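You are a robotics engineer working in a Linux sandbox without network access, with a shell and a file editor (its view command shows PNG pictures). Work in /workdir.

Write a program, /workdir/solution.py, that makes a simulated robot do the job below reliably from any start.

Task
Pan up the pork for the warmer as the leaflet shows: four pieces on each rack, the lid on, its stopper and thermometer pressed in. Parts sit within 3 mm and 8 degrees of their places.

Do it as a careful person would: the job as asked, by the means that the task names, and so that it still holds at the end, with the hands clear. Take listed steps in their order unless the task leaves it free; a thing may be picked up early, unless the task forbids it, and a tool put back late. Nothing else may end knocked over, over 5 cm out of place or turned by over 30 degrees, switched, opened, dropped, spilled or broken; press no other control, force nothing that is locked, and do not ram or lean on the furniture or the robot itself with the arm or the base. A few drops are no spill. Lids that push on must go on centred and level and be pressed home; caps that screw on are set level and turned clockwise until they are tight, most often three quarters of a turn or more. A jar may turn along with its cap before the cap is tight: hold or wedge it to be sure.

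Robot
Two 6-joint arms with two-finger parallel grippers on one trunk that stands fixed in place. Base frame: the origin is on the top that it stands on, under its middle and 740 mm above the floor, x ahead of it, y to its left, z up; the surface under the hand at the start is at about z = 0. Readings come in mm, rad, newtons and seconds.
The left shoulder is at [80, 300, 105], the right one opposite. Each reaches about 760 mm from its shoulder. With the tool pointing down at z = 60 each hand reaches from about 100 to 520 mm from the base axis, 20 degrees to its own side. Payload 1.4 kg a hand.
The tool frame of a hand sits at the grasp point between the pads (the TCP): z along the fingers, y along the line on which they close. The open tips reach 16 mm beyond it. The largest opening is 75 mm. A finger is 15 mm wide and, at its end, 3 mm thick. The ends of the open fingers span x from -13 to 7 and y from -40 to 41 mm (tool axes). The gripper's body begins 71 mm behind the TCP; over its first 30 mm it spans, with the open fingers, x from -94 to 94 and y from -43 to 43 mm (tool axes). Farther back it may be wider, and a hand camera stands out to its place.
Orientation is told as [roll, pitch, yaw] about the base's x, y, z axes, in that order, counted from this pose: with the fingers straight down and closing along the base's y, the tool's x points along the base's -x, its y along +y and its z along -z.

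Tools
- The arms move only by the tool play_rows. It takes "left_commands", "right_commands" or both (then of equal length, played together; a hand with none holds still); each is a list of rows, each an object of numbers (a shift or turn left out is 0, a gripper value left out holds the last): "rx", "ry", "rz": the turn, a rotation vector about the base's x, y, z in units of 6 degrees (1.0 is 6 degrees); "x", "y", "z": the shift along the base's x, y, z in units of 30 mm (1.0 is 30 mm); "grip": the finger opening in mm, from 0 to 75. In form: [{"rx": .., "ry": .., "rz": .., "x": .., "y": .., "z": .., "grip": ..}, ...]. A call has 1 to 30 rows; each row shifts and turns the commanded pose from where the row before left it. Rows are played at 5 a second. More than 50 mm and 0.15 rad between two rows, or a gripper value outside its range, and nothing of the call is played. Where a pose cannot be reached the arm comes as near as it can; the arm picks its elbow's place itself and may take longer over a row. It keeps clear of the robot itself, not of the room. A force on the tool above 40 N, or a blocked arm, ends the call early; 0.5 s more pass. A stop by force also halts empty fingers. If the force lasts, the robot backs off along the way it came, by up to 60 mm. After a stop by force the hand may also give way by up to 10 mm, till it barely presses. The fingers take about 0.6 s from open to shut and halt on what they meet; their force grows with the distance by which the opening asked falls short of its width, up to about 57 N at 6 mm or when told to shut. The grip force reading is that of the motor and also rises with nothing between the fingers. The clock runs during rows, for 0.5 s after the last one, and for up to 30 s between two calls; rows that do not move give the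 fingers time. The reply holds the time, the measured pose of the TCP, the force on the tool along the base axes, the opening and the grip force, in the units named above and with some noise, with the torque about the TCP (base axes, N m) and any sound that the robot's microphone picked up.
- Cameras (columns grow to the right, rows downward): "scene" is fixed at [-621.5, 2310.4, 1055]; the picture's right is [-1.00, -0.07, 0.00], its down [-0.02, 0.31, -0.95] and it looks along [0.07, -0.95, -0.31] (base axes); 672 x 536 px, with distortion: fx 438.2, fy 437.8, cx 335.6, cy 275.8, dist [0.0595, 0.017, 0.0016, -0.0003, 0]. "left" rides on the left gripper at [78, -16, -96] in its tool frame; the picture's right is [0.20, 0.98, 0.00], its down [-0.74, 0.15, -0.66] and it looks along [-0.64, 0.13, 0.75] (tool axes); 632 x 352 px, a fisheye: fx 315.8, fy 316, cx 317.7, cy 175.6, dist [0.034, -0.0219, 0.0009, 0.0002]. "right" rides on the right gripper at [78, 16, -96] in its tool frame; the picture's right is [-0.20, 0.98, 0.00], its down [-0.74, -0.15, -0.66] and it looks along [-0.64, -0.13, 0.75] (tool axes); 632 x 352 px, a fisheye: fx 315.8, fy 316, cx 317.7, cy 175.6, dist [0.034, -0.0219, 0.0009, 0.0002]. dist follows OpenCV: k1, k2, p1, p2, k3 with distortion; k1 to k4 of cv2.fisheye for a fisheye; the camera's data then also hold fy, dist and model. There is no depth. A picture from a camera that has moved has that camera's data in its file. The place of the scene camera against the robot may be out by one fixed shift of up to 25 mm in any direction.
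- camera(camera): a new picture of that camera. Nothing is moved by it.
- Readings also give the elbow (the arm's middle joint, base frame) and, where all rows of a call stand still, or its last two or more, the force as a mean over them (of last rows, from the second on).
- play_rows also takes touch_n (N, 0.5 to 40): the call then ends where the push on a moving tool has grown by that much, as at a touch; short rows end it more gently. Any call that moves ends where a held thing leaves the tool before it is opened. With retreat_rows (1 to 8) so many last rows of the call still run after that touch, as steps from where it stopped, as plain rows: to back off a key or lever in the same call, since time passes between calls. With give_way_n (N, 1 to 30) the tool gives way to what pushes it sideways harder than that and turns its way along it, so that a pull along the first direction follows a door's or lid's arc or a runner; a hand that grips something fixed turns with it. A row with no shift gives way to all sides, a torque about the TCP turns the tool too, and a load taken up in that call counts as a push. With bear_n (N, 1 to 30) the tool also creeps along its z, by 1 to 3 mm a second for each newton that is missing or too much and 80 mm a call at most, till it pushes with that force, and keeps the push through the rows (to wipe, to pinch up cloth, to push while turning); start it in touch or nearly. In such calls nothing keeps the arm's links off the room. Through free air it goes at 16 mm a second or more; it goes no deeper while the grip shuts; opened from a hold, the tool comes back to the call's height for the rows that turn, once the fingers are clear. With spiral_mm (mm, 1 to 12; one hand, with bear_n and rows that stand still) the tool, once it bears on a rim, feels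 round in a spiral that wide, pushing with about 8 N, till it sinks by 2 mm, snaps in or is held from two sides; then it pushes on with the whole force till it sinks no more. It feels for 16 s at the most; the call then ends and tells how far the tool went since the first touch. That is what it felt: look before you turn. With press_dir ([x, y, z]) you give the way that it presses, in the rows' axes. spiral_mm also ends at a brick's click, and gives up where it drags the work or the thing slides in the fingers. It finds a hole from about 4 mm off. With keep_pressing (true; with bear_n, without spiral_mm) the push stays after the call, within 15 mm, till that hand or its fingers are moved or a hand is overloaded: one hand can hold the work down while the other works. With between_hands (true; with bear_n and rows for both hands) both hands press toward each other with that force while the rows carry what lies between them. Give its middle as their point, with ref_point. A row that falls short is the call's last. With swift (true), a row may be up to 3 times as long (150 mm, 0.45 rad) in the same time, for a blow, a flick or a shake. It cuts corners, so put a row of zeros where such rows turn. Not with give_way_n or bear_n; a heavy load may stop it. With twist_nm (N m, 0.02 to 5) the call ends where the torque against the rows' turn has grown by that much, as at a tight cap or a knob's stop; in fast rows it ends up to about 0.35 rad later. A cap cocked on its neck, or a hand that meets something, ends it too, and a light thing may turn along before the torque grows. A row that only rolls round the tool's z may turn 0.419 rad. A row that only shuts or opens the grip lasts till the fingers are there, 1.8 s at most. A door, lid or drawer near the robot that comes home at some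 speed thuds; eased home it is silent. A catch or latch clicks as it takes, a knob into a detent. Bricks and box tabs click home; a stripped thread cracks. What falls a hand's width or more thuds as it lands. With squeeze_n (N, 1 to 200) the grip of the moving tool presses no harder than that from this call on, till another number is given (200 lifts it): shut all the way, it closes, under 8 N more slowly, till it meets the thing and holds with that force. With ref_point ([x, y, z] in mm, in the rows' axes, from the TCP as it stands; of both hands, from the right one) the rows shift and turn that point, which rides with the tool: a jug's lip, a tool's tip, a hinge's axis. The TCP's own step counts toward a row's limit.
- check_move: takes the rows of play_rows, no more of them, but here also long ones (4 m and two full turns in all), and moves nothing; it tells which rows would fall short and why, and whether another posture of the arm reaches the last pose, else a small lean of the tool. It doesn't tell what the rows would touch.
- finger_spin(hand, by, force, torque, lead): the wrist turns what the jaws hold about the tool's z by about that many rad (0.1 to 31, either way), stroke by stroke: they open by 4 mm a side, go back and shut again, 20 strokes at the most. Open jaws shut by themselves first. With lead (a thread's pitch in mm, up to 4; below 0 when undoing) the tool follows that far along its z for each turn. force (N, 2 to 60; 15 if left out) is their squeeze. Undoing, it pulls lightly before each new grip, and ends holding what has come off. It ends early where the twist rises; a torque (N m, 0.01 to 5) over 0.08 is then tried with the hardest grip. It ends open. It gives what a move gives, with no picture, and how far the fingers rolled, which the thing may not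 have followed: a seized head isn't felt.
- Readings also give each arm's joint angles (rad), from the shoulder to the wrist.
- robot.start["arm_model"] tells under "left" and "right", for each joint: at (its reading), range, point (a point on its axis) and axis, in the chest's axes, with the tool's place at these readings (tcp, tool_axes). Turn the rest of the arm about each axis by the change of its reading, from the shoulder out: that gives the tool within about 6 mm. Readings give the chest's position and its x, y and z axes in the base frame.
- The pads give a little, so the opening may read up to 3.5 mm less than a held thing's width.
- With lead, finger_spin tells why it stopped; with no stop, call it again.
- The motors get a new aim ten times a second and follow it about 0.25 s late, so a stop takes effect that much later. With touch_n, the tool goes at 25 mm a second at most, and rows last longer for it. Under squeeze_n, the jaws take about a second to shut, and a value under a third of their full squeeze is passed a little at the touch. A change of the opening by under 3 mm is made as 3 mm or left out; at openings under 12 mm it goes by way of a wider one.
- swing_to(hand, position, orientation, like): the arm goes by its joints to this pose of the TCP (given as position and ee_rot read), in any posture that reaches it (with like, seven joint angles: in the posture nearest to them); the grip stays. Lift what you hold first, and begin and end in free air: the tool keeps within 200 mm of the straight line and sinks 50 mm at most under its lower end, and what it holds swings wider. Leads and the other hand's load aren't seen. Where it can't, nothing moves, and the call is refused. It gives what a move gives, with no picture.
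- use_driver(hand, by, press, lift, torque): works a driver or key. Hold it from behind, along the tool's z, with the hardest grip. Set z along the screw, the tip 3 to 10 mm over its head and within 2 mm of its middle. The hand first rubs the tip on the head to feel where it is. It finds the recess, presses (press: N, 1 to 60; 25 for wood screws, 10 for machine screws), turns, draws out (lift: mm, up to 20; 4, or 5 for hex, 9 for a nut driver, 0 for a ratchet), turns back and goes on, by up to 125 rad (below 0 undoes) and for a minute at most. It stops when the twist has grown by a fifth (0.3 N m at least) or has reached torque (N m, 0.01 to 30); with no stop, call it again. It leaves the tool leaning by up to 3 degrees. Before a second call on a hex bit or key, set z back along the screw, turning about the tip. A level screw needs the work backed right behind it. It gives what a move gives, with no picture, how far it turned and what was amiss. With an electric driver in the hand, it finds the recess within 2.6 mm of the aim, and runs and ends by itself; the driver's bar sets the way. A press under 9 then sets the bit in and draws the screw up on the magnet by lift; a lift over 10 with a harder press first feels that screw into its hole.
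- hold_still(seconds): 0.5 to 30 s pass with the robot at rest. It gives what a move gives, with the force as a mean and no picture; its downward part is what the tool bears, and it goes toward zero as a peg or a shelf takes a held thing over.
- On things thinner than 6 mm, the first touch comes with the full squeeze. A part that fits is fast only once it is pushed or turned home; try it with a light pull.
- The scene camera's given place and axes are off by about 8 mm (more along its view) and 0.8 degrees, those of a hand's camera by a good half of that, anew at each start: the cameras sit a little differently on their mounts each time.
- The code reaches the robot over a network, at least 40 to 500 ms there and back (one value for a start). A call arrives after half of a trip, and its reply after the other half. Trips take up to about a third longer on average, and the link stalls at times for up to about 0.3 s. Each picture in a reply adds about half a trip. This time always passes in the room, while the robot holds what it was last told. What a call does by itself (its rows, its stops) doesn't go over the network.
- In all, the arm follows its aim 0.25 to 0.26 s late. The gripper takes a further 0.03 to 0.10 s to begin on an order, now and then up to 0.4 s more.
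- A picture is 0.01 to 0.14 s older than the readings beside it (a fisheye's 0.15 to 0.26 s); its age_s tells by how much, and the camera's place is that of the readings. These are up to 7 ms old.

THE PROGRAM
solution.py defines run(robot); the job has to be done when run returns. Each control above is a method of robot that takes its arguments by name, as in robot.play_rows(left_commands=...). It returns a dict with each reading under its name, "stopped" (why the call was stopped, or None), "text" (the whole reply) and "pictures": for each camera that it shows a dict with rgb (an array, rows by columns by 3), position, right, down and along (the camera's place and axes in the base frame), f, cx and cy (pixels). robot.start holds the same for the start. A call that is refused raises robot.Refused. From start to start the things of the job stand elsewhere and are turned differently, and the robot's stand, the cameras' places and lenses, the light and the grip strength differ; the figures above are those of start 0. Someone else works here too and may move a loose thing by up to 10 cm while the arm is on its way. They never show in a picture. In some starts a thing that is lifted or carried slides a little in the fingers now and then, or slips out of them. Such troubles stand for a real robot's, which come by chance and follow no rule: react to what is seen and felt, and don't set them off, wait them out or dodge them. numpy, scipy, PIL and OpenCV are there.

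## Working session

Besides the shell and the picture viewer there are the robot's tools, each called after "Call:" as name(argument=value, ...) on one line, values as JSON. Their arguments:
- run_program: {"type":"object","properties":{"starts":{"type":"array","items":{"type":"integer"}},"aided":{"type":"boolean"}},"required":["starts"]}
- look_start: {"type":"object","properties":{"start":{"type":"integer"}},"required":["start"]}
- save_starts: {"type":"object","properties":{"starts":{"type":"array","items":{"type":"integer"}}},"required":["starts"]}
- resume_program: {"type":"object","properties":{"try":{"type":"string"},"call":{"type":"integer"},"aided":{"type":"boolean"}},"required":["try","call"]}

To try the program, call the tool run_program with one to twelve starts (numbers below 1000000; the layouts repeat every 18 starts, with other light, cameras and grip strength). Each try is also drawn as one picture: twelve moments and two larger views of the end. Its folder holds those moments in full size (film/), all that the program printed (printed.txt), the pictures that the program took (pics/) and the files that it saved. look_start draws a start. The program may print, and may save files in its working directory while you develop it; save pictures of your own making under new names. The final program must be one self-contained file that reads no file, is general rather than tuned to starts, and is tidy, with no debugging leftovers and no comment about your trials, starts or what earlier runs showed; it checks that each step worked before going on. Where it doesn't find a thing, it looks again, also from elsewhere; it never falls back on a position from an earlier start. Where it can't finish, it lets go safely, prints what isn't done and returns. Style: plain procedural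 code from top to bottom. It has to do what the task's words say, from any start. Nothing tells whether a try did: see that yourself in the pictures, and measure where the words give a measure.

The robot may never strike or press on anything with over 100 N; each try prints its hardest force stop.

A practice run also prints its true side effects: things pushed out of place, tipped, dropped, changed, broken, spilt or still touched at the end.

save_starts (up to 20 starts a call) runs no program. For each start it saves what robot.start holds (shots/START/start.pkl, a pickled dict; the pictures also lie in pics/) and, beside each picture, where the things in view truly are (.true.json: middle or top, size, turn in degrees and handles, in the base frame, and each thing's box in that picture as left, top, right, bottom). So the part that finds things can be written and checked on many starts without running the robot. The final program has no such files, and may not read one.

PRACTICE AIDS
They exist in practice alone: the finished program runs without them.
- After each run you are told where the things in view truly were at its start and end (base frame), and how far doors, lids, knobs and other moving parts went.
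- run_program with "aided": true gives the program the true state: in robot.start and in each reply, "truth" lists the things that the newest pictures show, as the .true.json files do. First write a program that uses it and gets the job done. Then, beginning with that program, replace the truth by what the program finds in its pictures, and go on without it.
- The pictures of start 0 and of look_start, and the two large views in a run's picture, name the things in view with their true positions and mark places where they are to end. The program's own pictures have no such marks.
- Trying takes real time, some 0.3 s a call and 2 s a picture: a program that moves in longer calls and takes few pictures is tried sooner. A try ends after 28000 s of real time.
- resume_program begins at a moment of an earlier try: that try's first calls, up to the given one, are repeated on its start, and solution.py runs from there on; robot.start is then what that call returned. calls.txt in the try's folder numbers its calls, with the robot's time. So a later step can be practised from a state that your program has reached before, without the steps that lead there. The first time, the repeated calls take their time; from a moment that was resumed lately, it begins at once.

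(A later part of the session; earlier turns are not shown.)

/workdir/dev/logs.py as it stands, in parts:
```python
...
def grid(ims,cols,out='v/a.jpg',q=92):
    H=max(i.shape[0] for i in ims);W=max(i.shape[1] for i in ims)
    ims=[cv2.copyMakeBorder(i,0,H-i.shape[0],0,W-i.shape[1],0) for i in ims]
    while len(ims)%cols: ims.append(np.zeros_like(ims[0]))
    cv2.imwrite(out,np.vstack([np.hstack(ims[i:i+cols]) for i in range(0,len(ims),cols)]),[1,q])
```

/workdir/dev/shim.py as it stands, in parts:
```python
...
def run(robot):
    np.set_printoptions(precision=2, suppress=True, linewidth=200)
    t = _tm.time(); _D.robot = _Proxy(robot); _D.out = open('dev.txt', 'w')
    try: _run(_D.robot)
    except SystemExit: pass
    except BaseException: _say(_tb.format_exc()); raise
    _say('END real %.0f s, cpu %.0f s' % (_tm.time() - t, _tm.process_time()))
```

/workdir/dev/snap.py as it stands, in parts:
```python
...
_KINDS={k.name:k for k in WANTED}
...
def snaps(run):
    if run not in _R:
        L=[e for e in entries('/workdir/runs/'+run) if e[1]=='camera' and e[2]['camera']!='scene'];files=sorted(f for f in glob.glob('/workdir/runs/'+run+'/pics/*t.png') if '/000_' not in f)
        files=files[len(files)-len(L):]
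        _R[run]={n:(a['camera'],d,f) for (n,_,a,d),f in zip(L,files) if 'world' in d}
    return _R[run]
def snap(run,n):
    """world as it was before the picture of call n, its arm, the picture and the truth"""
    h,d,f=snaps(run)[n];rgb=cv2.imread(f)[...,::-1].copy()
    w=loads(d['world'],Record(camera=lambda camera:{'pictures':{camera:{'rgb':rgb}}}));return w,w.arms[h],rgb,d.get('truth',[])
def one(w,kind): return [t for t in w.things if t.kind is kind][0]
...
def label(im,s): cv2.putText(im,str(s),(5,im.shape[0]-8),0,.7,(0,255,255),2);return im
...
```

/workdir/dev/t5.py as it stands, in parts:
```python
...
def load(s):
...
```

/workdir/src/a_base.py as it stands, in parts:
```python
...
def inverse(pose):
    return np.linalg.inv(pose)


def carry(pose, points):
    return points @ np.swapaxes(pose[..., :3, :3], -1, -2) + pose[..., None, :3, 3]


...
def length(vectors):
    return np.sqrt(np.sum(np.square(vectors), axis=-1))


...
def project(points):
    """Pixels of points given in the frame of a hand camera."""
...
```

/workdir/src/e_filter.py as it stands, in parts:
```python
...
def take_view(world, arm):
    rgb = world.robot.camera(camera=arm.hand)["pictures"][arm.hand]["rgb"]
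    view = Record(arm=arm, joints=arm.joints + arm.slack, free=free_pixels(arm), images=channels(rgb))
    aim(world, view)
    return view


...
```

Call:
run_program(starts=[4,9,13,2], aided=true)

```text
start 4: the program ran to its end; ended at 480 s after 231 calls; force stops 0; side effects: none; picture: runs/008_start4/film.png
truly, at the start (base frame, mm): small roaster pan middle [318.0, 266.0, 30.0], turned -92.0 degrees; low pan rack middle [205.0, 690.0, 21.0], turned -110.0 degrees; tall pan rack middle [432.0, 593.0, 47.0], turned -82.0 degrees; pork piece middle [256.0, 10.0, 38.0], turned 9.0 degrees; pork piece middle [264.0, -65.0, 38.0], turned 2.0 degrees; pork piece middle [158.0, -42.0, 20.0], turned -90.0 degrees; pork piece middle [253.0, -211.0, 38.0], turned -179.0 degrees; pork piece middle [391.0, 25.0, 38.0], turned 3.0 degrees; pork piece middle [399.0, -51.0, 38.0], turned 10.0 degrees; pork piece middle [419.0, -156.0, 38.0], turned 151.0 degrees; pork piece middle [385.0, -306.0, 20.0], turned -8.0 degrees; domed pan lid middle [534.0, 250.0, 57.0], turned -93.0 degrees; vent stopper middle [612.0, 28.0, 15.0], turned -97.0 degrees; pan thermometer middle [660.0, -154.0, 19.0], turned -102.0 degrees; cooling grate middle [335.0, -96.0, 9.0], turned -84.0 degrees; leaflet middle [661.0, 640.0, 133.0], turned -90.0 degrees
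truly, at the end (base frame, mm): small roaster pan middle [319.0, 266.0, 30.0], turned -92.0 degrees; low pan rack middle [205.0, 690.0, 21.0], turned -110.0 degrees; tall pan rack middle [432.0, 593.0, 47.0], turned -82.0 degrees; pork piece middle [256.0, 10.0, 38.0], turned 9.0 degrees; pork piece middle [264.0, -65.0, 38.0], turned 2.0 degrees; pork piece middle [253.0, -211.0, 38.0], turned -179.0 degrees; pork piece middle [399.0, -51.0, 38.0], turned 10.0 degrees; pork piece middle [419.0, -156.0, 38.0], turned 151.0 degrees; domed pan lid middle [321.0, 264.0, 112.0], turned -92.0 degrees; vent stopper middle [324.0, 338.0, 141.0], turned -91.0 degrees; pan thermometer middle [667.0, -71.0, 19.0], turned 93.0 degrees

start 9: the program ran to its end; ended at 310 s after 151 calls; force stops 0; side effects: pork gauge is still touched; picture: runs/008_start9/film.png
truly, at the start (base frame, mm): small roaster pan middle [199.0, 43.0, 30.0], turned 88.0 degrees; low pan rack middle [189.0, 378.0, 21.0], turned -91.0 degrees; tall pan rack middle [466.0, 420.0, 47.0], turned -84.0 degrees; pork piece middle [256.0, -197.0, 38.0], turned -10.0 degrees; pork piece middle [227.0, -321.0, 38.0], turned -10.0 degrees; pork piece middle [555.0, -407.0, 20.0], turned 35.0 degrees; pork piece middle [191.0, -505.0, 22.0], turned 171.0 degrees; pork piece middle [368.0, -72.0, 20.0], turned 66.0 degrees; pork piece middle [370.0, -302.0, 38.0], turned -9.0 degrees; pork piece middle [353.0, -376.0, 38.0], turned -13.0 degrees; pork piece middle [335.0, -450.0, 38.0], turned -10.0 degrees; domed pan lid middle [614.0, 27.0, 57.0], turned -178.0 degrees; vent stopper middle [418.0, 113.0, 15.0], turned 156.0 degrees; pan thermometer middle [555.0, -314.0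, 19.0], turned 123.0 degrees; cooling grate middle [295.0, -324.0, 9.0], turned -103.0 degrees; leaflet middle [668.0, 446.0, 133.0], turned -90.0 degrees
truly, at the end (base frame, mm): small roaster pan middle [199.0, 42.0, 30.0], turned 88.0 degrees; low pan rack middle [189.0, 378.0, 21.0], turned -91.0 degrees; tall pan rack middle [466.0, 420.0, 47.0], turned -84.0 degrees; pork piece middle [227.0, -321.0, 38.0], turned -10.0 degrees; pork piece middle [555.0, -407.0, 20.0], turned 35.0 degrees; pork piece middle [191.0, -505.0, 22.0], turned 171.0 degrees; pork piece middle [368.0, -72.0, 20.0], turned 66.0 degrees; pork piece middle [370.0, -302.0, 38.0], turned -9.0 degrees; pork piece middle [353.0, -376.0, 38.0], turned -13.0 degrees; pork piece middle [335.0, -450.0, 38.0], turned -10.0 degrees; domed pan lid middle [200.0, 53.0, 135.0], turned 90.0 degrees; vent stopper middle [199.0, -24.0, 150.0], turned 45.0 degrees; pan thermometer middle [199.0, 122.0, 168.0], turned -99.0 degrees
setback: out of the right arm's reach

start 13: the program ran to its end; ended at 257 s after 121 calls; force stops 1, the hardest at 40 N; side effects: pork stopper is still touched; picture: runs/008_start13/film.png
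truly, at the start (base frame, mm): small roaster pan middle [272.0, 167.0, 30.0], turned -89.0 degrees; low pan rack middle [94.0, 482.0, 21.0], turned 161.0 degrees; tall pan rack middle [386.0, 520.0, 47.0], turned -87.0 degrees; pork piece middle [208.0, -63.0, 38.0], turned 6.0 degrees; pork piece middle [130.0, 104.0, 20.0], turned 102.0 degrees; pork piece middle [236.0, -184.0, 38.0], turned 21.0 degrees; pork piece middle [370.0, -162.0, 38.0], turned 0.0 degrees; pork piece middle [375.0, -72.0, 38.0], turned -178.0 degrees; pork piece middle [487.0, -251.0, 20.0], turned 167.0 degrees; pork piece middle [383.0, -397.0, 20.0], turned 176.0 degrees; pork piece middle [326.0, -296.0, 38.0], turned -108.0 degrees; domed pan lid middle [497.0, 126.0, 57.0], turned -90.0 degrees; vent stopper middle [395.0, -304.0, 33.0], turned -90.0 degrees; pan thermometer middle [654.0, -22.0, 19.0], turned 39.0 degrees; cooling grate middle [292.0, -200.0, 9.0], turned -90.0 degrees; leaflet middle [596.0, 536.0, 133.0], turned -90.0 degrees
truly, at the end (base frame, mm): small roaster pan middle [272.0, 167.0, 30.0], turned -89.0 degrees; low pan rack middle [94.0, 482.0, 21.0], turned 161.0 degrees; tall pan rack middle [386.0, 520.0, 47.0], turned -87.0 degrees; pork piece middle [208.0, -63.0, 38.0], turned 6.0 degrees; pork piece middle [130.0, 104.0, 20.0], turned 102.0 degrees; pork piece middle [236.0, -184.0, 38.0], turned 21.0 degrees; pork piece middle [370.0, -162.0, 38.0], turned 0.0 degrees; pork piece middle [375.0, -72.0, 38.0], turned -178.0 degrees; pork piece middle [487.0, -251.0, 20.0], turned 167.0 degrees; pork piece middle [383.0, -397.0, 20.0], turned 176.0 degrees; pork piece middle [326.0, -296.0, 38.0], turned -108.0 degrees; domed pan lid middle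 [272.0, 167.0, 112.0], turned -89.0 degrees; vent stopper middle [265.0, 91.0, 149.0], turned -46.0 degrees; pan thermometer middle [654.0, -22.0, 19.0], turned 39.0 degrees; cooling grate middle [292.0, -200.0, 9.0], turned -90.0 degrees
setback: the right arm was stopped: stopped in row 1 (right hand): the force on the tool passed its limit at 40 N (the readings are from after the stop); the commanded pose is now the measured one

start 2: the program ran to its end; ended at 282 s after 149 calls; force stops 0; side effects: pork stopper is still touched; picture: runs/008_start2/film.png
truly, at the start (base frame, mm): small roaster pan middle [231.0, 231.0, 30.0], turned -89.0 degrees; low pan rack middle [161.0, 592.0, 21.0], turned 101.0 degrees; tall pan rack middle [356.0, 559.0, 47.0], turned -86.0 degrees; pork piece middle [226.0, 16.0, 38.0], turned 3.0 degrees; pork piece middle [121.0, -15.0, 20.0], turned -97.0 degrees; pork piece middle [364.0, -295.0, 20.0], turned -31.0 degrees; pork piece middle [193.0, -193.0, 38.0], turned -33.0 degrees; pork piece middle [362.0, 15.0, 38.0], turned -3.0 degrees; pork piece middle [573.0, -45.0, 20.0], turned 138.0 degrees; pork piece middle [361.0, -137.0, 38.0], turned 0.0 degrees; pork piece middle [361.0, -213.0, 38.0], turned 3.0 degrees; domed pan lid middle [542.0, 223.0, 57.0], turned -17.0 degrees; vent stopper middle [516.0, 34.0, 15.0], turned 171.0 degrees; pan thermometer middle [569.0, -146.0, 19.0], turned 153.0 degrees; cooling grate middle [293.0, -98.0, 9.0], turned -90.0 degrees; leaflet middle [587.0, 615.0, 133.0], turned -87.0 degrees
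truly, at the end (base frame, mm): small roaster pan middle [231.0, 231.0, 30.0], turned -89.0 degrees; low pan rack middle [161.0, 592.0, 21.0], turned 101.0 degrees; tall pan rack middle [356.0, 559.0, 47.0], turned -86.0 degrees; pork piece middle [121.0, -15.0, 20.0], turned -97.0 degrees; pork piece middle [364.0, -295.0, 20.0], turned -31.0 degrees; pork piece middle [573.0, -45.0, 20.0], turned 138.0 degrees; pork piece middle [361.0, -137.0, 38.0], turned 0.0 degrees; pork piece middle [361.0, -213.0, 38.0], turned 3.0 degrees; domed pan lid middle [233.0, 230.0, 112.0], turned -89.0 degrees; vent stopper middle [227.0, 303.0, 148.0], turned -94.0 degrees; pan thermometer middle [569.0, -146.0, 19.0], turned 153.0 degrees; cooling grate middle [293.0, -98.0, 9.0], turned -90.0 degrees
setback: the left arm fell short of its goal
```

```bash
cd /workdir; tail -n +19 runs/008_start4/dev.txt | cut -c1-260 | head -75
```

```text
[42 84s] PLAN left lid 4 [529. 247.   0.] -> [314. 267.  58.]  cost 0.5 lean 28 tilt -28 cpu 47
[44 119s]   look lid:0.3/0.54/4 pan:0.4/0.57/3 | lid True err [ 0.7 -0.2 -0.3] yaw 0.4 tilt 0/0
[47 124s]   FOLLOW lid 4 False [0. 0. 0.] err [ 0.7 -0.2 -0.3] yaw 0.4 tilt 0/0
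[47 124s]   look lid!:0.2/0.24/1 pan:0.2/0.49/1 | lid False err [ 0.7 -0.2 -0.3] yaw 0.4 tilt 0/0
[48 127s] PLAN left lid 4 [529. 249.   0.] -> [314. 267.  58.]  cost 0.5 lean 28 tilt -28 cpu 48
[50 129s]   look lid:0.2/0.58/1 pan:0.4/0.58/1 | lid True err [ 1.7 -0.5 -0.2] yaw 0.5 tilt 0/0
[53 134s]   FOLLOW lid 4 False [0. 0. 0.] err [ 1.7 -0.5 -0.2] yaw 0.5 tilt 0/0
[53 134s]   look lid!:0.2/0.28/1 pan:0.2/0.47/0 | lid False err [ 1.7 -0.5 -0.2] yaw 0.5 tilt 0/0
[54 137s] PLAN left lid 4 [530. 250.   0.] -> [314. 267.  58.]  cost 0.5 lean 28 tilt -28 cpu 48
[56 138s]   look lid:0.2/0.55/0 pan:0.4/0.59/1 | lid True err [ 1.8 -0.4 -0.2] yaw 0.6 tilt 0/0
[59 143s]   FOLLOW lid 4 False [0. 0. 0.] err [ 1.8 -0.4 -0.1] yaw 0.6 tilt 0/0
[59 143s]   look lid!:0.2/0.28/1 pan:0.2/0.51/1 | lid False err [ 1.8 -0.4 -0.1] yaw 0.6 tilt 0/0
[60 146s] PLAN left lid 4 [530. 250.   0.] -> [314. 267.  58.]  cost 0.5 lean 28 tilt -28 cpu 49
[62 148s]   look lid:0.2/0.54/0 pan:0.4/0.58/1 | lid True err [ 2.  -0.5 -0.1] yaw 0.7 tilt 0/0
[65 153s]   FOLLOW lid 4 False [0. 0. 0.] err [ 2.  -0.5 -0.1] yaw 0.7 tilt 0/0
[65 153s]   look lid!:0.2/0.35/1 pan:0.2/0.48/0 | lid True err [ 2.  -0.5 -0.1] yaw 0.7 tilt 0/0
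[65 153s]   settle 0 [-0.6 -0.3  0.3] [-0.6 -0.3  0.3] 0.2 deg None
[66 155s]   grip (0, 200) 11.6 55.4
[69 161s]   held True [-0.1  0.2  0.7] [-0.6 -0.4 -0.3] err [ 0.6  1.6 -0.7] yaw -0.2 tilt 1/1
[69 161s]   FOLLOW pan 0 False [0. 0. 0.] err [ 0.2 -0.5 -0.3] yaw 0.1 tilt 0/0
[69 161s]   look  | pan False err [ 0.2 -0.5 -0.3] yaw 0.1 tilt 0/0
[70 163s]   settle 1 [3.7 0.9 6.2] [-0.8  0.1 -1.4] 0.3 deg [1.2, 0.8, -4.0]
[72 166s]   held True [-0.3 -0.1 -0.1] [ 0.1 -0.   0. ] err [ 1.1  1.2 -1.1] yaw 0.0 tilt 0/2
[72 166s]   look  | None
[76 173s]   settle 4 [-1.5  0.8 -0.3] [0.  0.2 0.2] 0.2 deg [-1.1, -0.8, -5.7]
[80 179s]   settle 3 [0.3 0.2 0.9] [ 0.1 -0.3 -0.1] 0.1 deg [-0.1, 0.1, -3.9]
[81 180s]   grip (44,) 43.5 0.1
[84 184s]   look lid:0.4/0.43/3 | lid True err [-1.3  1.5  2.9] yaw 0.3 tilt 1/0
[84 184s] PLACED lid [6.3 0.8 1.1] TRUE off [-0.9 -3. ] z [55.0, 168.0] yaw -0 tilt 0
[86 187s]   FOLLOW lid 4 False [0. 0. 0.] err [-1.3  1.5  2.9] yaw 0.3 tilt 1/0
[86 187s]   look lid!:0.4/0.36/13 por:0.7/0.69/1 | lid True err [-1.3  1.5  2.9] yaw 0.3 tilt 1/0
[86 187s] INSPECT lid 4 err [-1.3  1.5  2.9] yaw 0.3 tilt 1/0 => err [ 1.3 -1.5  2.9] yaw 0.3 tilt 1/0 [6.3 0.8 1.1] TRUE off [-0.9 -3. ] z [55.0, 168.0] yaw -0 tilt 0
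[86 187s] PLAN left lid 4 [314. 264.  58.] -> [315. 270.  58.]  cost 0.5 lean 28 tilt 27 cpu 50
[88 194s]   look lid:0.2/0.57/17 | lid True err [-1.8 -1.   1.6] yaw 0.3 tilt 1/0
[91 199s]   look lid:0.2/0.44/8 por:0.5/0.67/2 | lid True err [-3.  -0.8  1.2] yaw 0.4 tilt 1/0
[91 199s]   settle 0 [-0.  -0.5 -0.7] [-0.  -0.5 -0.7] 0.6 deg None
[92 201s]   grip (0, 200) 11.6 55.0
[95 204s]   held True [-0.6  1.2  2. ] [-0.7 -1.1 -1. ] err [-4.5 -1.9  0.7] yaw -0.4 tilt 2/2
[95 204s]   FOLLOW pan 0 False [0. 0. 0.] err [ 2.1 -1.  -0.3] yaw 0.1 tilt 0/0
[95 204s]   look  | pan False err [ 2.1 -1.  -0.3] yaw 0.1 tilt 0/0
[96 207s]   settle 1 [-0.5  1.9 -5.4] [-0.2  0.3 -1.7] 0.3 deg [0.6, 0.8, -5.5]
[98 210s]   held True [ 0.2 -0.5 -0.8] [ 0.3  0.3 -0.4] err [-4.8 -1.9  1. ] yaw 0.4 tilt 1/2
[98 210s]   look por:0.7/0.68/2 | None
[102 216s]   settle 4 [-0.4  0.5  2.9] [ 0.2 -1.2 -1. ] 0.4 deg [-0.3, -0.1, -5.6]
[107 223s]   settle 4 [ 0.4 -1.1  2.9] [0.4 0.4 0.1] 0.5 deg [-0.2, -0.5, -3.5]
[108 225s]   grip (44,) 43.5 0.1
[111 228s]   look lid:0.2/0.61/9 | lid True err [-5.9  0.5 -3.1] yaw -0.1 tilt 3/1
[111 228s] PLACED lid [1.5 3.1 3.3] TRUE off [-2.9 -4.1] z [55.0, 174.0] yaw -0 tilt 1
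[113 232s]   look lid:0.3/0.44/23 | lid True err [-3.2 -0.2  0.1] yaw -0.0 tilt 2/1
[113 232s] INSPECT lid 4 err [-5.9  0.5 -3.1] yaw -0.1 tilt 3/1 => err [-3.2 -0.2  0.1] yaw -0.0 tilt 2/1 [4.5 0.  2.3] TRUE off [-2.9 -4.1] z [55.0, 174.0] yaw -0 tilt 1
[113 232s] PLAN left lid 4 [315. 266.  58.] -> [314. 270.  58.]  cost 0.6 lean 27 tilt 26 cpu 50
[115 235s]   look lid:0.2/0.49/5 | lid True err [-3.6 -0.9 -0.2] yaw 0.4 tilt 2/1
[118 240s]   look lid:0.2/0.43/5 por:0.6/0.71/2 | lid True err [-4.6 -1.2 -0.4] yaw 0.6 tilt 2/1
[122 246s]   settle 4 [ 0.1 -1.1 -0.3] [-0.2  0.7 -1.3] 0.4 deg [0.9, 0.1, -0.8]
[123 248s]   grip (0, 200) 11.6 54.8
[126 252s]   held True [-1.7  1.6  1.5] [-0.8 -0.8 -0.8] err [-5.4 -0.9 -1.1] yaw -0.3 tilt 2/3
[126 252s]   FOLLOW pan 0 False [0. 0. 0.] err [ 3.7 -0.9 -0.4] yaw 0.1 tilt 0/0
[126 252s]   look  | pan False err [ 3.7 -0.9 -0.4] yaw 0.1 tilt 0/0
[127 254s]   settle 1 [-0.3 -0.8 -4.3] [-0.2 -0.1 -0.9] 0.2 deg [0.7, 0.3, -5.2]
[129 257s]   held True [-0.3 -0.   0. ] [-0.  -0.1 -0.1] err [-5.3 -0.2 -0.3] yaw -0.1 tilt 0/3
[129 257s]   look  | None
[131 260s]   settle 2 [-2.2  0.5  2.5] [-0.  -0.2 -0.6] 0.3 deg [-0.6, -0.1, -4.7]
[136 268s]   settle 4 [ 0.9 -0.3  1.2] [ 0.3 -0.2 -0.9] 0.2 deg [-0.8, -0.2, -5.5]
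[137 269s]   grip (44,) 43.5 0.0
[140 273s]   look lid:0.2/0.66/8 | lid True err [-5.5  1.6 -2. ] yaw 0.1 tilt 2/0
[140 273s] PLACED lid [1.  4.1 2.1] TRUE off [-1.9 -2.1] z [55.0, 168.0] yaw -0 tilt 0
[142 280s]   look lid:0.3/0.54/8 por:0.3/0.80/2 por:1.0/0.66/1 | lid True err [-4.1  0.9 -0.3] yaw 0.0 tilt 2/0
[142 280s] INSPECT lid 4 err [-5.5  1.6 -2. ] yaw 0.1 tilt 2/0 => err [-4.1  0.9 -0.3] yaw 0.0 tilt 2/0 [2.3 2.4 1.5] TRUE off [-1.9 -2.1] z [55.0, 168.0] yaw -0 tilt 0
[142 280s] PLAN left stopper 15 [606.  30.  -0.] -> [320. 341. 124.]  cost 2.1 lean 41 tilt 0 cpu 51
[144 286s]   look sto:1.0/0.52/3 the:1.0/0.73/5 hol:0.6/0.79/12 | stopper True err [ 1.4  4.9 -2.2] yaw -0.0 tilt 1/0
[147 291s]   look sto:1.0/0.53/7 the:0.9/0.65/3 hol:0.6/0.70/16 | stopper True err [ 3.1  4.1 -3.1] yaw -0.0 tilt 0/0
[151 297s]   settle 4 [-2.2  0.2  1.1] [ 0.7  0.4 -0.3] 0.2 deg [-0.4, -0.4, 0.4]
[152 299s]   grip (0, 30) 16.1 25.9
[155 306s]   held True [-3.7  0.2  1.1] [-0.2 -5.6  0.2] err [ 1.7  3.5 -1.3] yaw -0.0 tilt 4/1
[155 306s]   look tal:0.5/0.64/1 lid:0.3/0.48/4 | lid True err [-3.9  0.6 -1.3] yaw 0.1 tilt 2/0
```

```bash
cd /workdir; cat > dev/v.py <<'E'
import sys; sys.path.insert(0,'dev')
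from snap import *
ims=[];sc=1
for a in sys.argv[1:]:
    if 'start' in a: run=a;continue
    if a[0]=='x': sc=float(a[1:]);continue
    im=cv2.imread(snaps(run)[int(a)][2]);im=cv2.resize((255*(im/255)**.65).astype(np.uint8),None,fx=sc,fy=sc,interpolation=cv2.INTER_CUBIC);ims.append(label(im,run[-2:]+':'+a))
grid(ims,int(1900//ims[0].shape[1]))
E
grep -n "look" runs/008_start13/dev.txt | cut -c1-120 | head -20;  python3 dev/v.py x1.5 008_start4 44 47 69 84 86 155
```

```text
21:[44 109s]   look lid!:0.2/0.38/2 the:0.6/0.88/0 pan:0.4/0.67/4 hol:0.2/0.87/2 por:0.5/0.62/2 por!:0.8/0.36/6 | lid Tr
23:[47 114s]   look lid!:0.2/0.36/2 the:0.8/0.89/1 pan:0.2/0.62/1 por:0.4/0.55/1 por:0.5/0.52/1 | lid True err [-1.1 -0.
28:[55 126s]   look por:0.6/0.51/4 | pan False err [ 0.7 -1.1 -0.2] yaw -0.0 tilt 0/0
31:[58 131s]   look por:0.8/0.59/9 | None
35:[71 148s]   look lid:0.2/0.49/2 por:0.9/0.64/4 por:0.3/0.80/0 | lid True err [-2.8 -0.1  2.9] yaw -0.5 tilt 2/0
38:[73 154s]   look lid!:0.4/0.26/5 por:1.0/0.66/2 por:0.5/0.82/1 por:0.4/0.90/1 | lid False err [-2.8 -0.1  2.9] yaw -0
39:[76 163s]   look low:0.6/0.92/3 lid:0.2/0.74/4 por:0.7/0.76/0 por:0.4/0.61/1 | lid True err [-1.8 -0.5  2.8] yaw -0.0
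42:[78 167s]   look lid:0.2/0.41/8 por:1.0/0.47/4 por:0.2/0.82/1 | lid True err [-0.6 -0.6  2.3] yaw -0.4 tilt 2/0
44:[81 172s]   look lid!:0.2/0.21/14 por:0.7/0.52/4 | lid False err [-0.6 -0.6  2.3] yaw -0.4 tilt 2/0
47:[84 176s]   look lid!:0.3/0.41/30 por:1.0/0.58/5 por:0.2/0.92/0 | lid False err [-0.6 -0.6  2.3] yaw -0.4 tilt 2/0
48:[86 179s]   look lid:0.4/0.58/8 por:0.5/0.83/1 por:0.3/0.56/1 | lid True err [-1.  -2.   2.2] yaw -0.1 tilt 1/0
50:[88 183s]   look lid:0.2/0.42/7 por:1.0/0.54/6 por:0.3/0.74/0 | lid True err [ 0.1 -0.5  2.3] yaw -0.6 tilt 1/0
52:[91 187s]   look lid!:0.2/0.18/6 por:0.6/0.53/4 | lid False err [ 0.1 -0.5  2.3] yaw -0.6 tilt 1/0
55:[94 192s]   look lid!:0.3/0.41/29 por:1.0/0.55/5 por:0.2/0.79/0 | lid False err [ 0.1 -0.5  2.3] yaw -0.6 tilt 1/0
57:[96 196s]   look gra:0.4/0.90/10 lid!:0.4/0.39/18 por:0.2/0.83/0 por:1.0/0.57/5 por:0.5/0.72/2 por:1.0/0.66/4 por:0.5
58:[98 199s]   look lid:0.5/0.46/16 por:0.5/0.92/1 | lid True err [ 1.1 -2.3  2.1] yaw -0.2 tilt 1/0
60:[102 211s]   look sto:0.9/0.75/2 hol:0.8/0.56/14 por:0.7/0.54/2 por:1.0/0.72/0 por:0.3/0.64/0 por:0.7/0.47/3 por:0.6/
61:[105 215s]   look sto:0.5/0.56/2 the:0.9/0.82/4 hol:0.7/0.61/17 por!:0.5/0.30/0 por:0.7/0.70/1 por!:0.5/0.36/1 por:0.
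66:[112 228s]   look lid!:0.4/0.27/9 hol:0.4/0.55/7 por:0.4/0.72/1 | lid False err [ 1.1 -2.4  2.1] yaw -0.2 tilt 1/0
69:[115 231s]   look lid!:0.4/0.33/8 hol:0.3/0.59/6 por:0.6/0.73/1 | None
```

View /workdir/v/a.jpg

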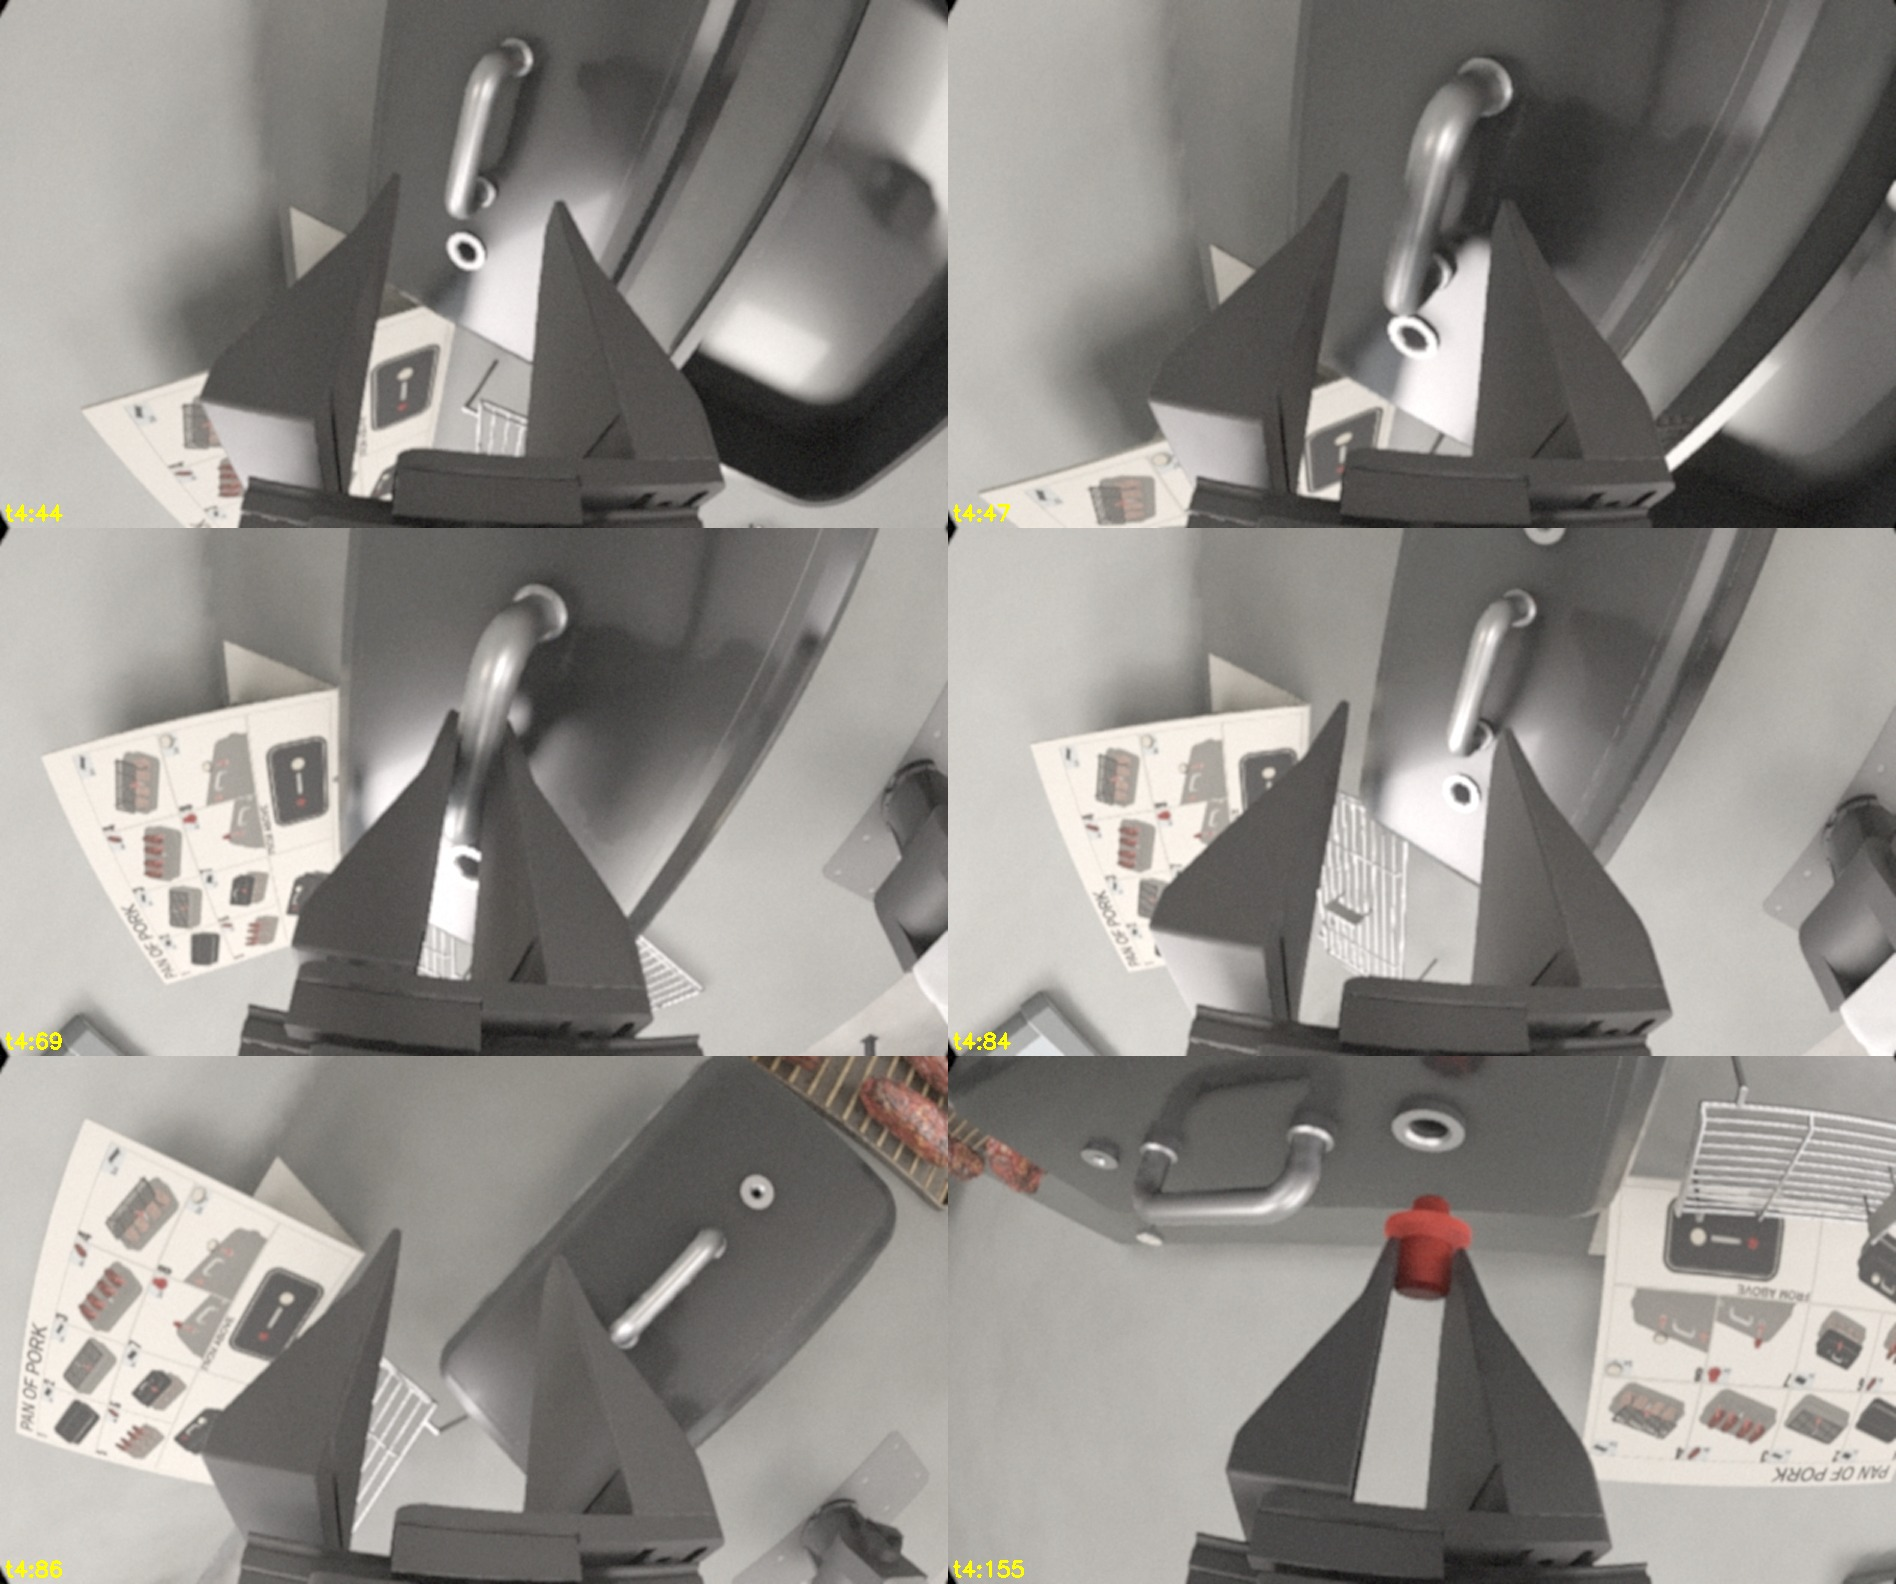

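```bash
cd /workdir; for s in 4 9 13 2; do echo "== $s"; grep  "PLAN\|TEXT\|PLACED\|grip\|RECOVER" runs/008_start$s/dev.txt | cut -c1-330 | awk '/PLAN [a-z]* stopper/{f=1} f' | head -32; done; python3 -c "
import json
for t in json.load(open('shots/4/pics/000_scene.true.json'))['things']:
    if 'pork' not in t['name']: print(t['name'],t['size'],[ (k,v) for k,v in t.items() if k not in('name','size','box','centre','yaw','tilt')])"
```

```text
== 4
[142 280s] PLAN left stopper 15 [606.  30.  -0.] -> [320. 341. 124.]  cost 2.1 lean 41 tilt 0 cpu 51
[152 299s]   grip (0, 30) 16.1 25.9
[164 337s]   TEXT None | ['the left tool went since the first touch: [0.3, -0.1, -1.6]'] [[-2.6, -0.8, 9.9]]
[165 338s]   grip (40,) 39.6 0.1
[168 342s] PLACED stopper [7.5 0.9 1.9] TRUE off [ 0.3 -0.4] z [126.0, 155.0] yaw -10 tilt 0
[168 342s] PLAN left stopper 15 [326. 340. 124.] -> [319. 342. 123.]  cost 1.9 lean 29 tilt -0 cpu 52
[174 353s]   grip (0, 30) 16.7 26.8
[185 385s]   TEXT None | ['the left tool went since the first touch: [0.0, 0.4, -0.8]'] [[-3.7, -1.1, 9.3]]
[186 386s]   grip (40,) 39.5 0.1
[189 390s] PLACED stopper [1.9 0.5 0.9] TRUE off [0.2 0.3] z [126.0, 155.0] yaw 1 tilt 0
[189 390s] PLAN right thermometer 16 [ 654. -156.   -0.] -> [314. 195. 108.]  cost 2.7 lean 44 tilt -2 cpu 53
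[196 407s] PLAN right thermometer 16 [ 653. -156.   -1.] -> [314. 195. 108.]  cost 2.7 lean 44 tilt -3 cpu 53
[200 413s] PLAN right thermometer 16 [653. -75.  -7.] -> [314. 195. 108.]  cost 2.9 lean 44 tilt -0 cpu 54
[204 422s] PLAN right thermometer 16 [657. -71. -14.] -> [314. 195. 108.]  cost 2.9 lean 44 tilt -0 cpu 54
[208 432s] PLAN right thermometer 16 [657. -71. -14.] -> [314. 195. 108.]  cost 2.9 lean 44 tilt -0 cpu 54
[214 445s] PLAN right thermometer 16 [659. -72. -20.] -> [314. 195. 108.]  cost 3.4 lean 42 tilt -1 cpu 55
[220 454s] PLAN right thermometer 16 [578.  28.  -5.] -> [314. 195. 108.]  cost 2.6 lean 40 tilt -1 cpu 55
[226 464s] PLAN right thermometer 16 [650. -75.  -3.] -> [314. 195. 108.]  cost 2.9 lean 43 tilt -1 cpu 56
== 9
[90 188s] PLAN left stopper 15 [425. 115.  -2.] -> [202. -28. 125.]  cost 1.0 lean 24 tilt -0 cpu 51
[99 206s]   grip (0, 30) 16.0 25.3
[110 242s]   TEXT None | ['the left tool went since the first touch: [0.4, -0.1, -0.2]'] [[-2.0, 3.0, 9.2]]
[111 243s]   grip (40,) 39.3 0.1
[114 247s] PLACED stopper [1.2 1.5 0.3] TRUE off [-0.7  0.3] z [126.0, 155.0] yaw -46 tilt 0
[114 247s] PLAN right thermometer 16 [ 561. -316.    1.] -> [205. 118. 107.]  cost 1.8 lean 28 tilt 2 cpu 52
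[123 265s]   grip (0, 30) 40.7 28.5
[134 288s]   TEXT stopped in row 10 (right hand): it sank and bears again, or is held from two sides; the commanded pose is now the measured one | ['the right tool went since the first touch: [-0.4, -0.5, -8.0]', 'heard: snap'] [[1.3, 1.0, 0.2]]
[135 289s]   grip (58,) 57.8 0.2
[138 292s] PLACED thermometer [0.7 3.2 2.1] TRUE off [-0.3 -0.3] z [112.0, 151.0] yaw -17 tilt 0
[138 292s] PLAN right thermometer 16 [205. 117. 111.] -> [206. 118. 107.]  cost 2.2 lean 26 tilt -1 cpu 53
[148 306s]   grip (0, 30) 40.0 28.1
[151 309s] RECOVER _at(1), 2.5)
== 13
[98 199s] PLAN right stopper 15 [ 390. -293.   18.] -> [268. 104. 126.]  cost 1.1 lean 29 tilt -0 cpu 50
[109 221s]   grip (0, 30) 15.8 28.7
[120 255s]   TEXT None | ['the right tool went since the first touch: [-0.1, 0.4, -1.0]'] [[0.1, -0.8, 9.5]]
[121 256s]   TEXT stopped in row 1 (right hand): the force on the tool passed its limit at 40 N (the readings are from after the stop); the commanded pose is now the measured one | ['stops so far: 1, the hardest at 40 N'] [[0.3, -0.3, -0.2]]
[121 256s] RECOVER                                                 ~^^^^^^^^^^^^
    g(w, arm, *a); _say('  grip', a, arm.opening, _D.robot.last[arm.hand + '_grip_force'])
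  File "solution.py", line 1056, in grip
== 2
[131 236s] PLAN left stopper 15 [507.  39.  -2.] -> [221. 309. 129.]  cost 2.6 lean 37 tilt 0 cpu 49
[141 253s]   grip (0, 30) 15.9 31.9
[149 282s]   TEXT None | ["left hand out of reach, approached as far as the arm can: row 10 (row 10: the arm would meet the robot's body; short by 0.0 mm and 0.0 rad)", 'the left tool went since the first touch: [0.2, 0.4, -1.2]'] [[-1.1, -1.0, 10.6]]
[149 282s] RECOVER 
small roaster pan [316.0, 184.0, 60.0] [('foot_top_z', [0.0, 60.0])]
low pan rack [272.0, 125.0, 41.0] [('foot_top_z', [0.0, 41.0])]
tall pan rack [272.0, 152.0, 93.0] [('foot_top_z', [0.0, 93.0])]
domed pan lid [314.0, 182.0, 113.0] [('foot_top_z', [0.0, 113.0]), ('handles', [[534.0, 250.0, 105.0]])]
vent stopper [26.0, 26.0, 29.0] [('foot_top_z', [0.0, 29.0])]
pan thermometer [42.0, 42.0, 38.0] [('foot_top_z', [0.0, 39.0])]
cooling grate [304.0, 280.0, 18.0] [('foot_top_z', [0.0, 18.0])]
leaflet [420.0, 193.0, 265.0] [('foot_top_z', [0.0, 265.0])]
```

```bash
cd /workdir; cat > dev/z.py <<'E'
# zoomed crops round a point of a thing: z.py kind x,y,z size_mm run call ...
import sys; sys.path.insert(0,'dev')
from snap import *
from snap import _KINDS
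k=_KINDS[sys.argv[1].replace('_',' ')];pt=np.array([eval(sys.argv[2])],float);size=float(sys.argv[3]);ims=[]
for a in sys.argv[4:]:
    if 'start' in a: run=a;continue
    w,arm,rgb,T=snap(run,int(a));v=take_view(w,arm);P=carry(inverse(v.camera)@one(w,k).pose,pt);c=project(P)[0];n=int(size*316/length(P[0]))
    im=cv2.resize(cv2.getRectSubPix(rgb[...,::-1].copy(),(n,n),tuple(map(float,c))),(470,470),interpolation=cv2.INTER_CUBIC)
    ims.append(label((255*(im[::-1,::-1]/255)**.65).astype(np.uint8).copy(),run[-2:]+':'+a))
grid(ims,4)
E
grep "look" runs/008_start9/dev.txt | cut -c1-100 | tail -14;  python3 dev/z.py stopper 0,0,14 60 008_start4 147 155 168 173 008_start9 94 102 105 114; cp v/a.jpg v/b.jpg
```

```text
[90 188s]   look lid:0.5/0.65/3 por:0.4/0.89/0 por:1.0/0.72/2 | lid True err [ 0.7 -3.4  0. ] yaw -0
[93 197s]   look low!:0.3/0.16/6 tal:0.2/0.46/2 sto:1.0/0.75/3 | stopper True err [ 3.1  0.3 -2.8] y
[96 201s]   look low!:0.2/0.45/11 sto:1.0/0.60/3 | stopper True err [ 3.3  0.5 -3.1] yaw 0.0 tilt 1/
[102 214s]   look lid:0.2/0.67/5 por:0.3/0.67/1 por!:0.2/0.32/0 por:1.0/0.70/1 | lid True err [ 0.6 
[105 218s]   look gra:0.2/0.54/4 por:0.6/0.82/1 | None
[114 247s]   look sto:0.8/0.77/3 por:0.2/0.60/1 | stopper True err [-0.9  3.2 -2.9] yaw 0.0 tilt 0/0
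[117 256s]   look the:1.0/0.66/4 hol:0.4/0.80/1 por:0.7/0.58/4 por:0.5/0.64/1 por:0.4/0.73/2 | therm
[120 260s]   look the:1.0/0.71/9 hol:0.3/0.84/2 por:0.5/0.66/2 por:0.4/0.70/0 | thermometer True err
[126 273s]   look low:0.6/0.50/2 por:0.2/0.50/0 | lid True err [ 1.  -2.7 -2.3] yaw -0.4 tilt 0/0
[130 277s]   look low:0.5/0.52/1 | None
[138 292s]   look the:0.8/0.86/8 | thermometer True err [-1.5 -1.  -1.2] yaw 0.0 tilt 2/0
[140 294s]   look sto:0.2/0.96/1 the:0.9/0.87/5 | thermometer True err [-2.2  0.9  0.1] yaw 0.0 tilt
[143 299s]   look low!:0.4/0.42/2 the:0.9/0.76/3 | thermometer True err [-2.5  1.8  0.1] yaw 0.0 til
[151 309s]   look low!:0.6/0.02/11 por!:0.2/0.00/0 | lid False err [-10.1  -0.5 -25.4] yaw -1.5 tiltTraceback (most recent call last):
  File "/workdir/dev/z.py", line 8, in <module>
    w,arm,rgb,T=snap(run,int(a));v=take_view(w,arm);P=carry(inverse(v.camera)@one(w,k).pose,pt);c=project(P)[0];n=int(size*316/length(P[0]))
                ~~~~^^^^^^^^^^^^
  File "/workdir/dev/snap.py", line 16, in snap
    h,d,f=snaps(run)[n];rgb=cv2.imread(f)[...,::-1].copy()
          ~~~~~~~~~~^^^
KeyError: 94
```

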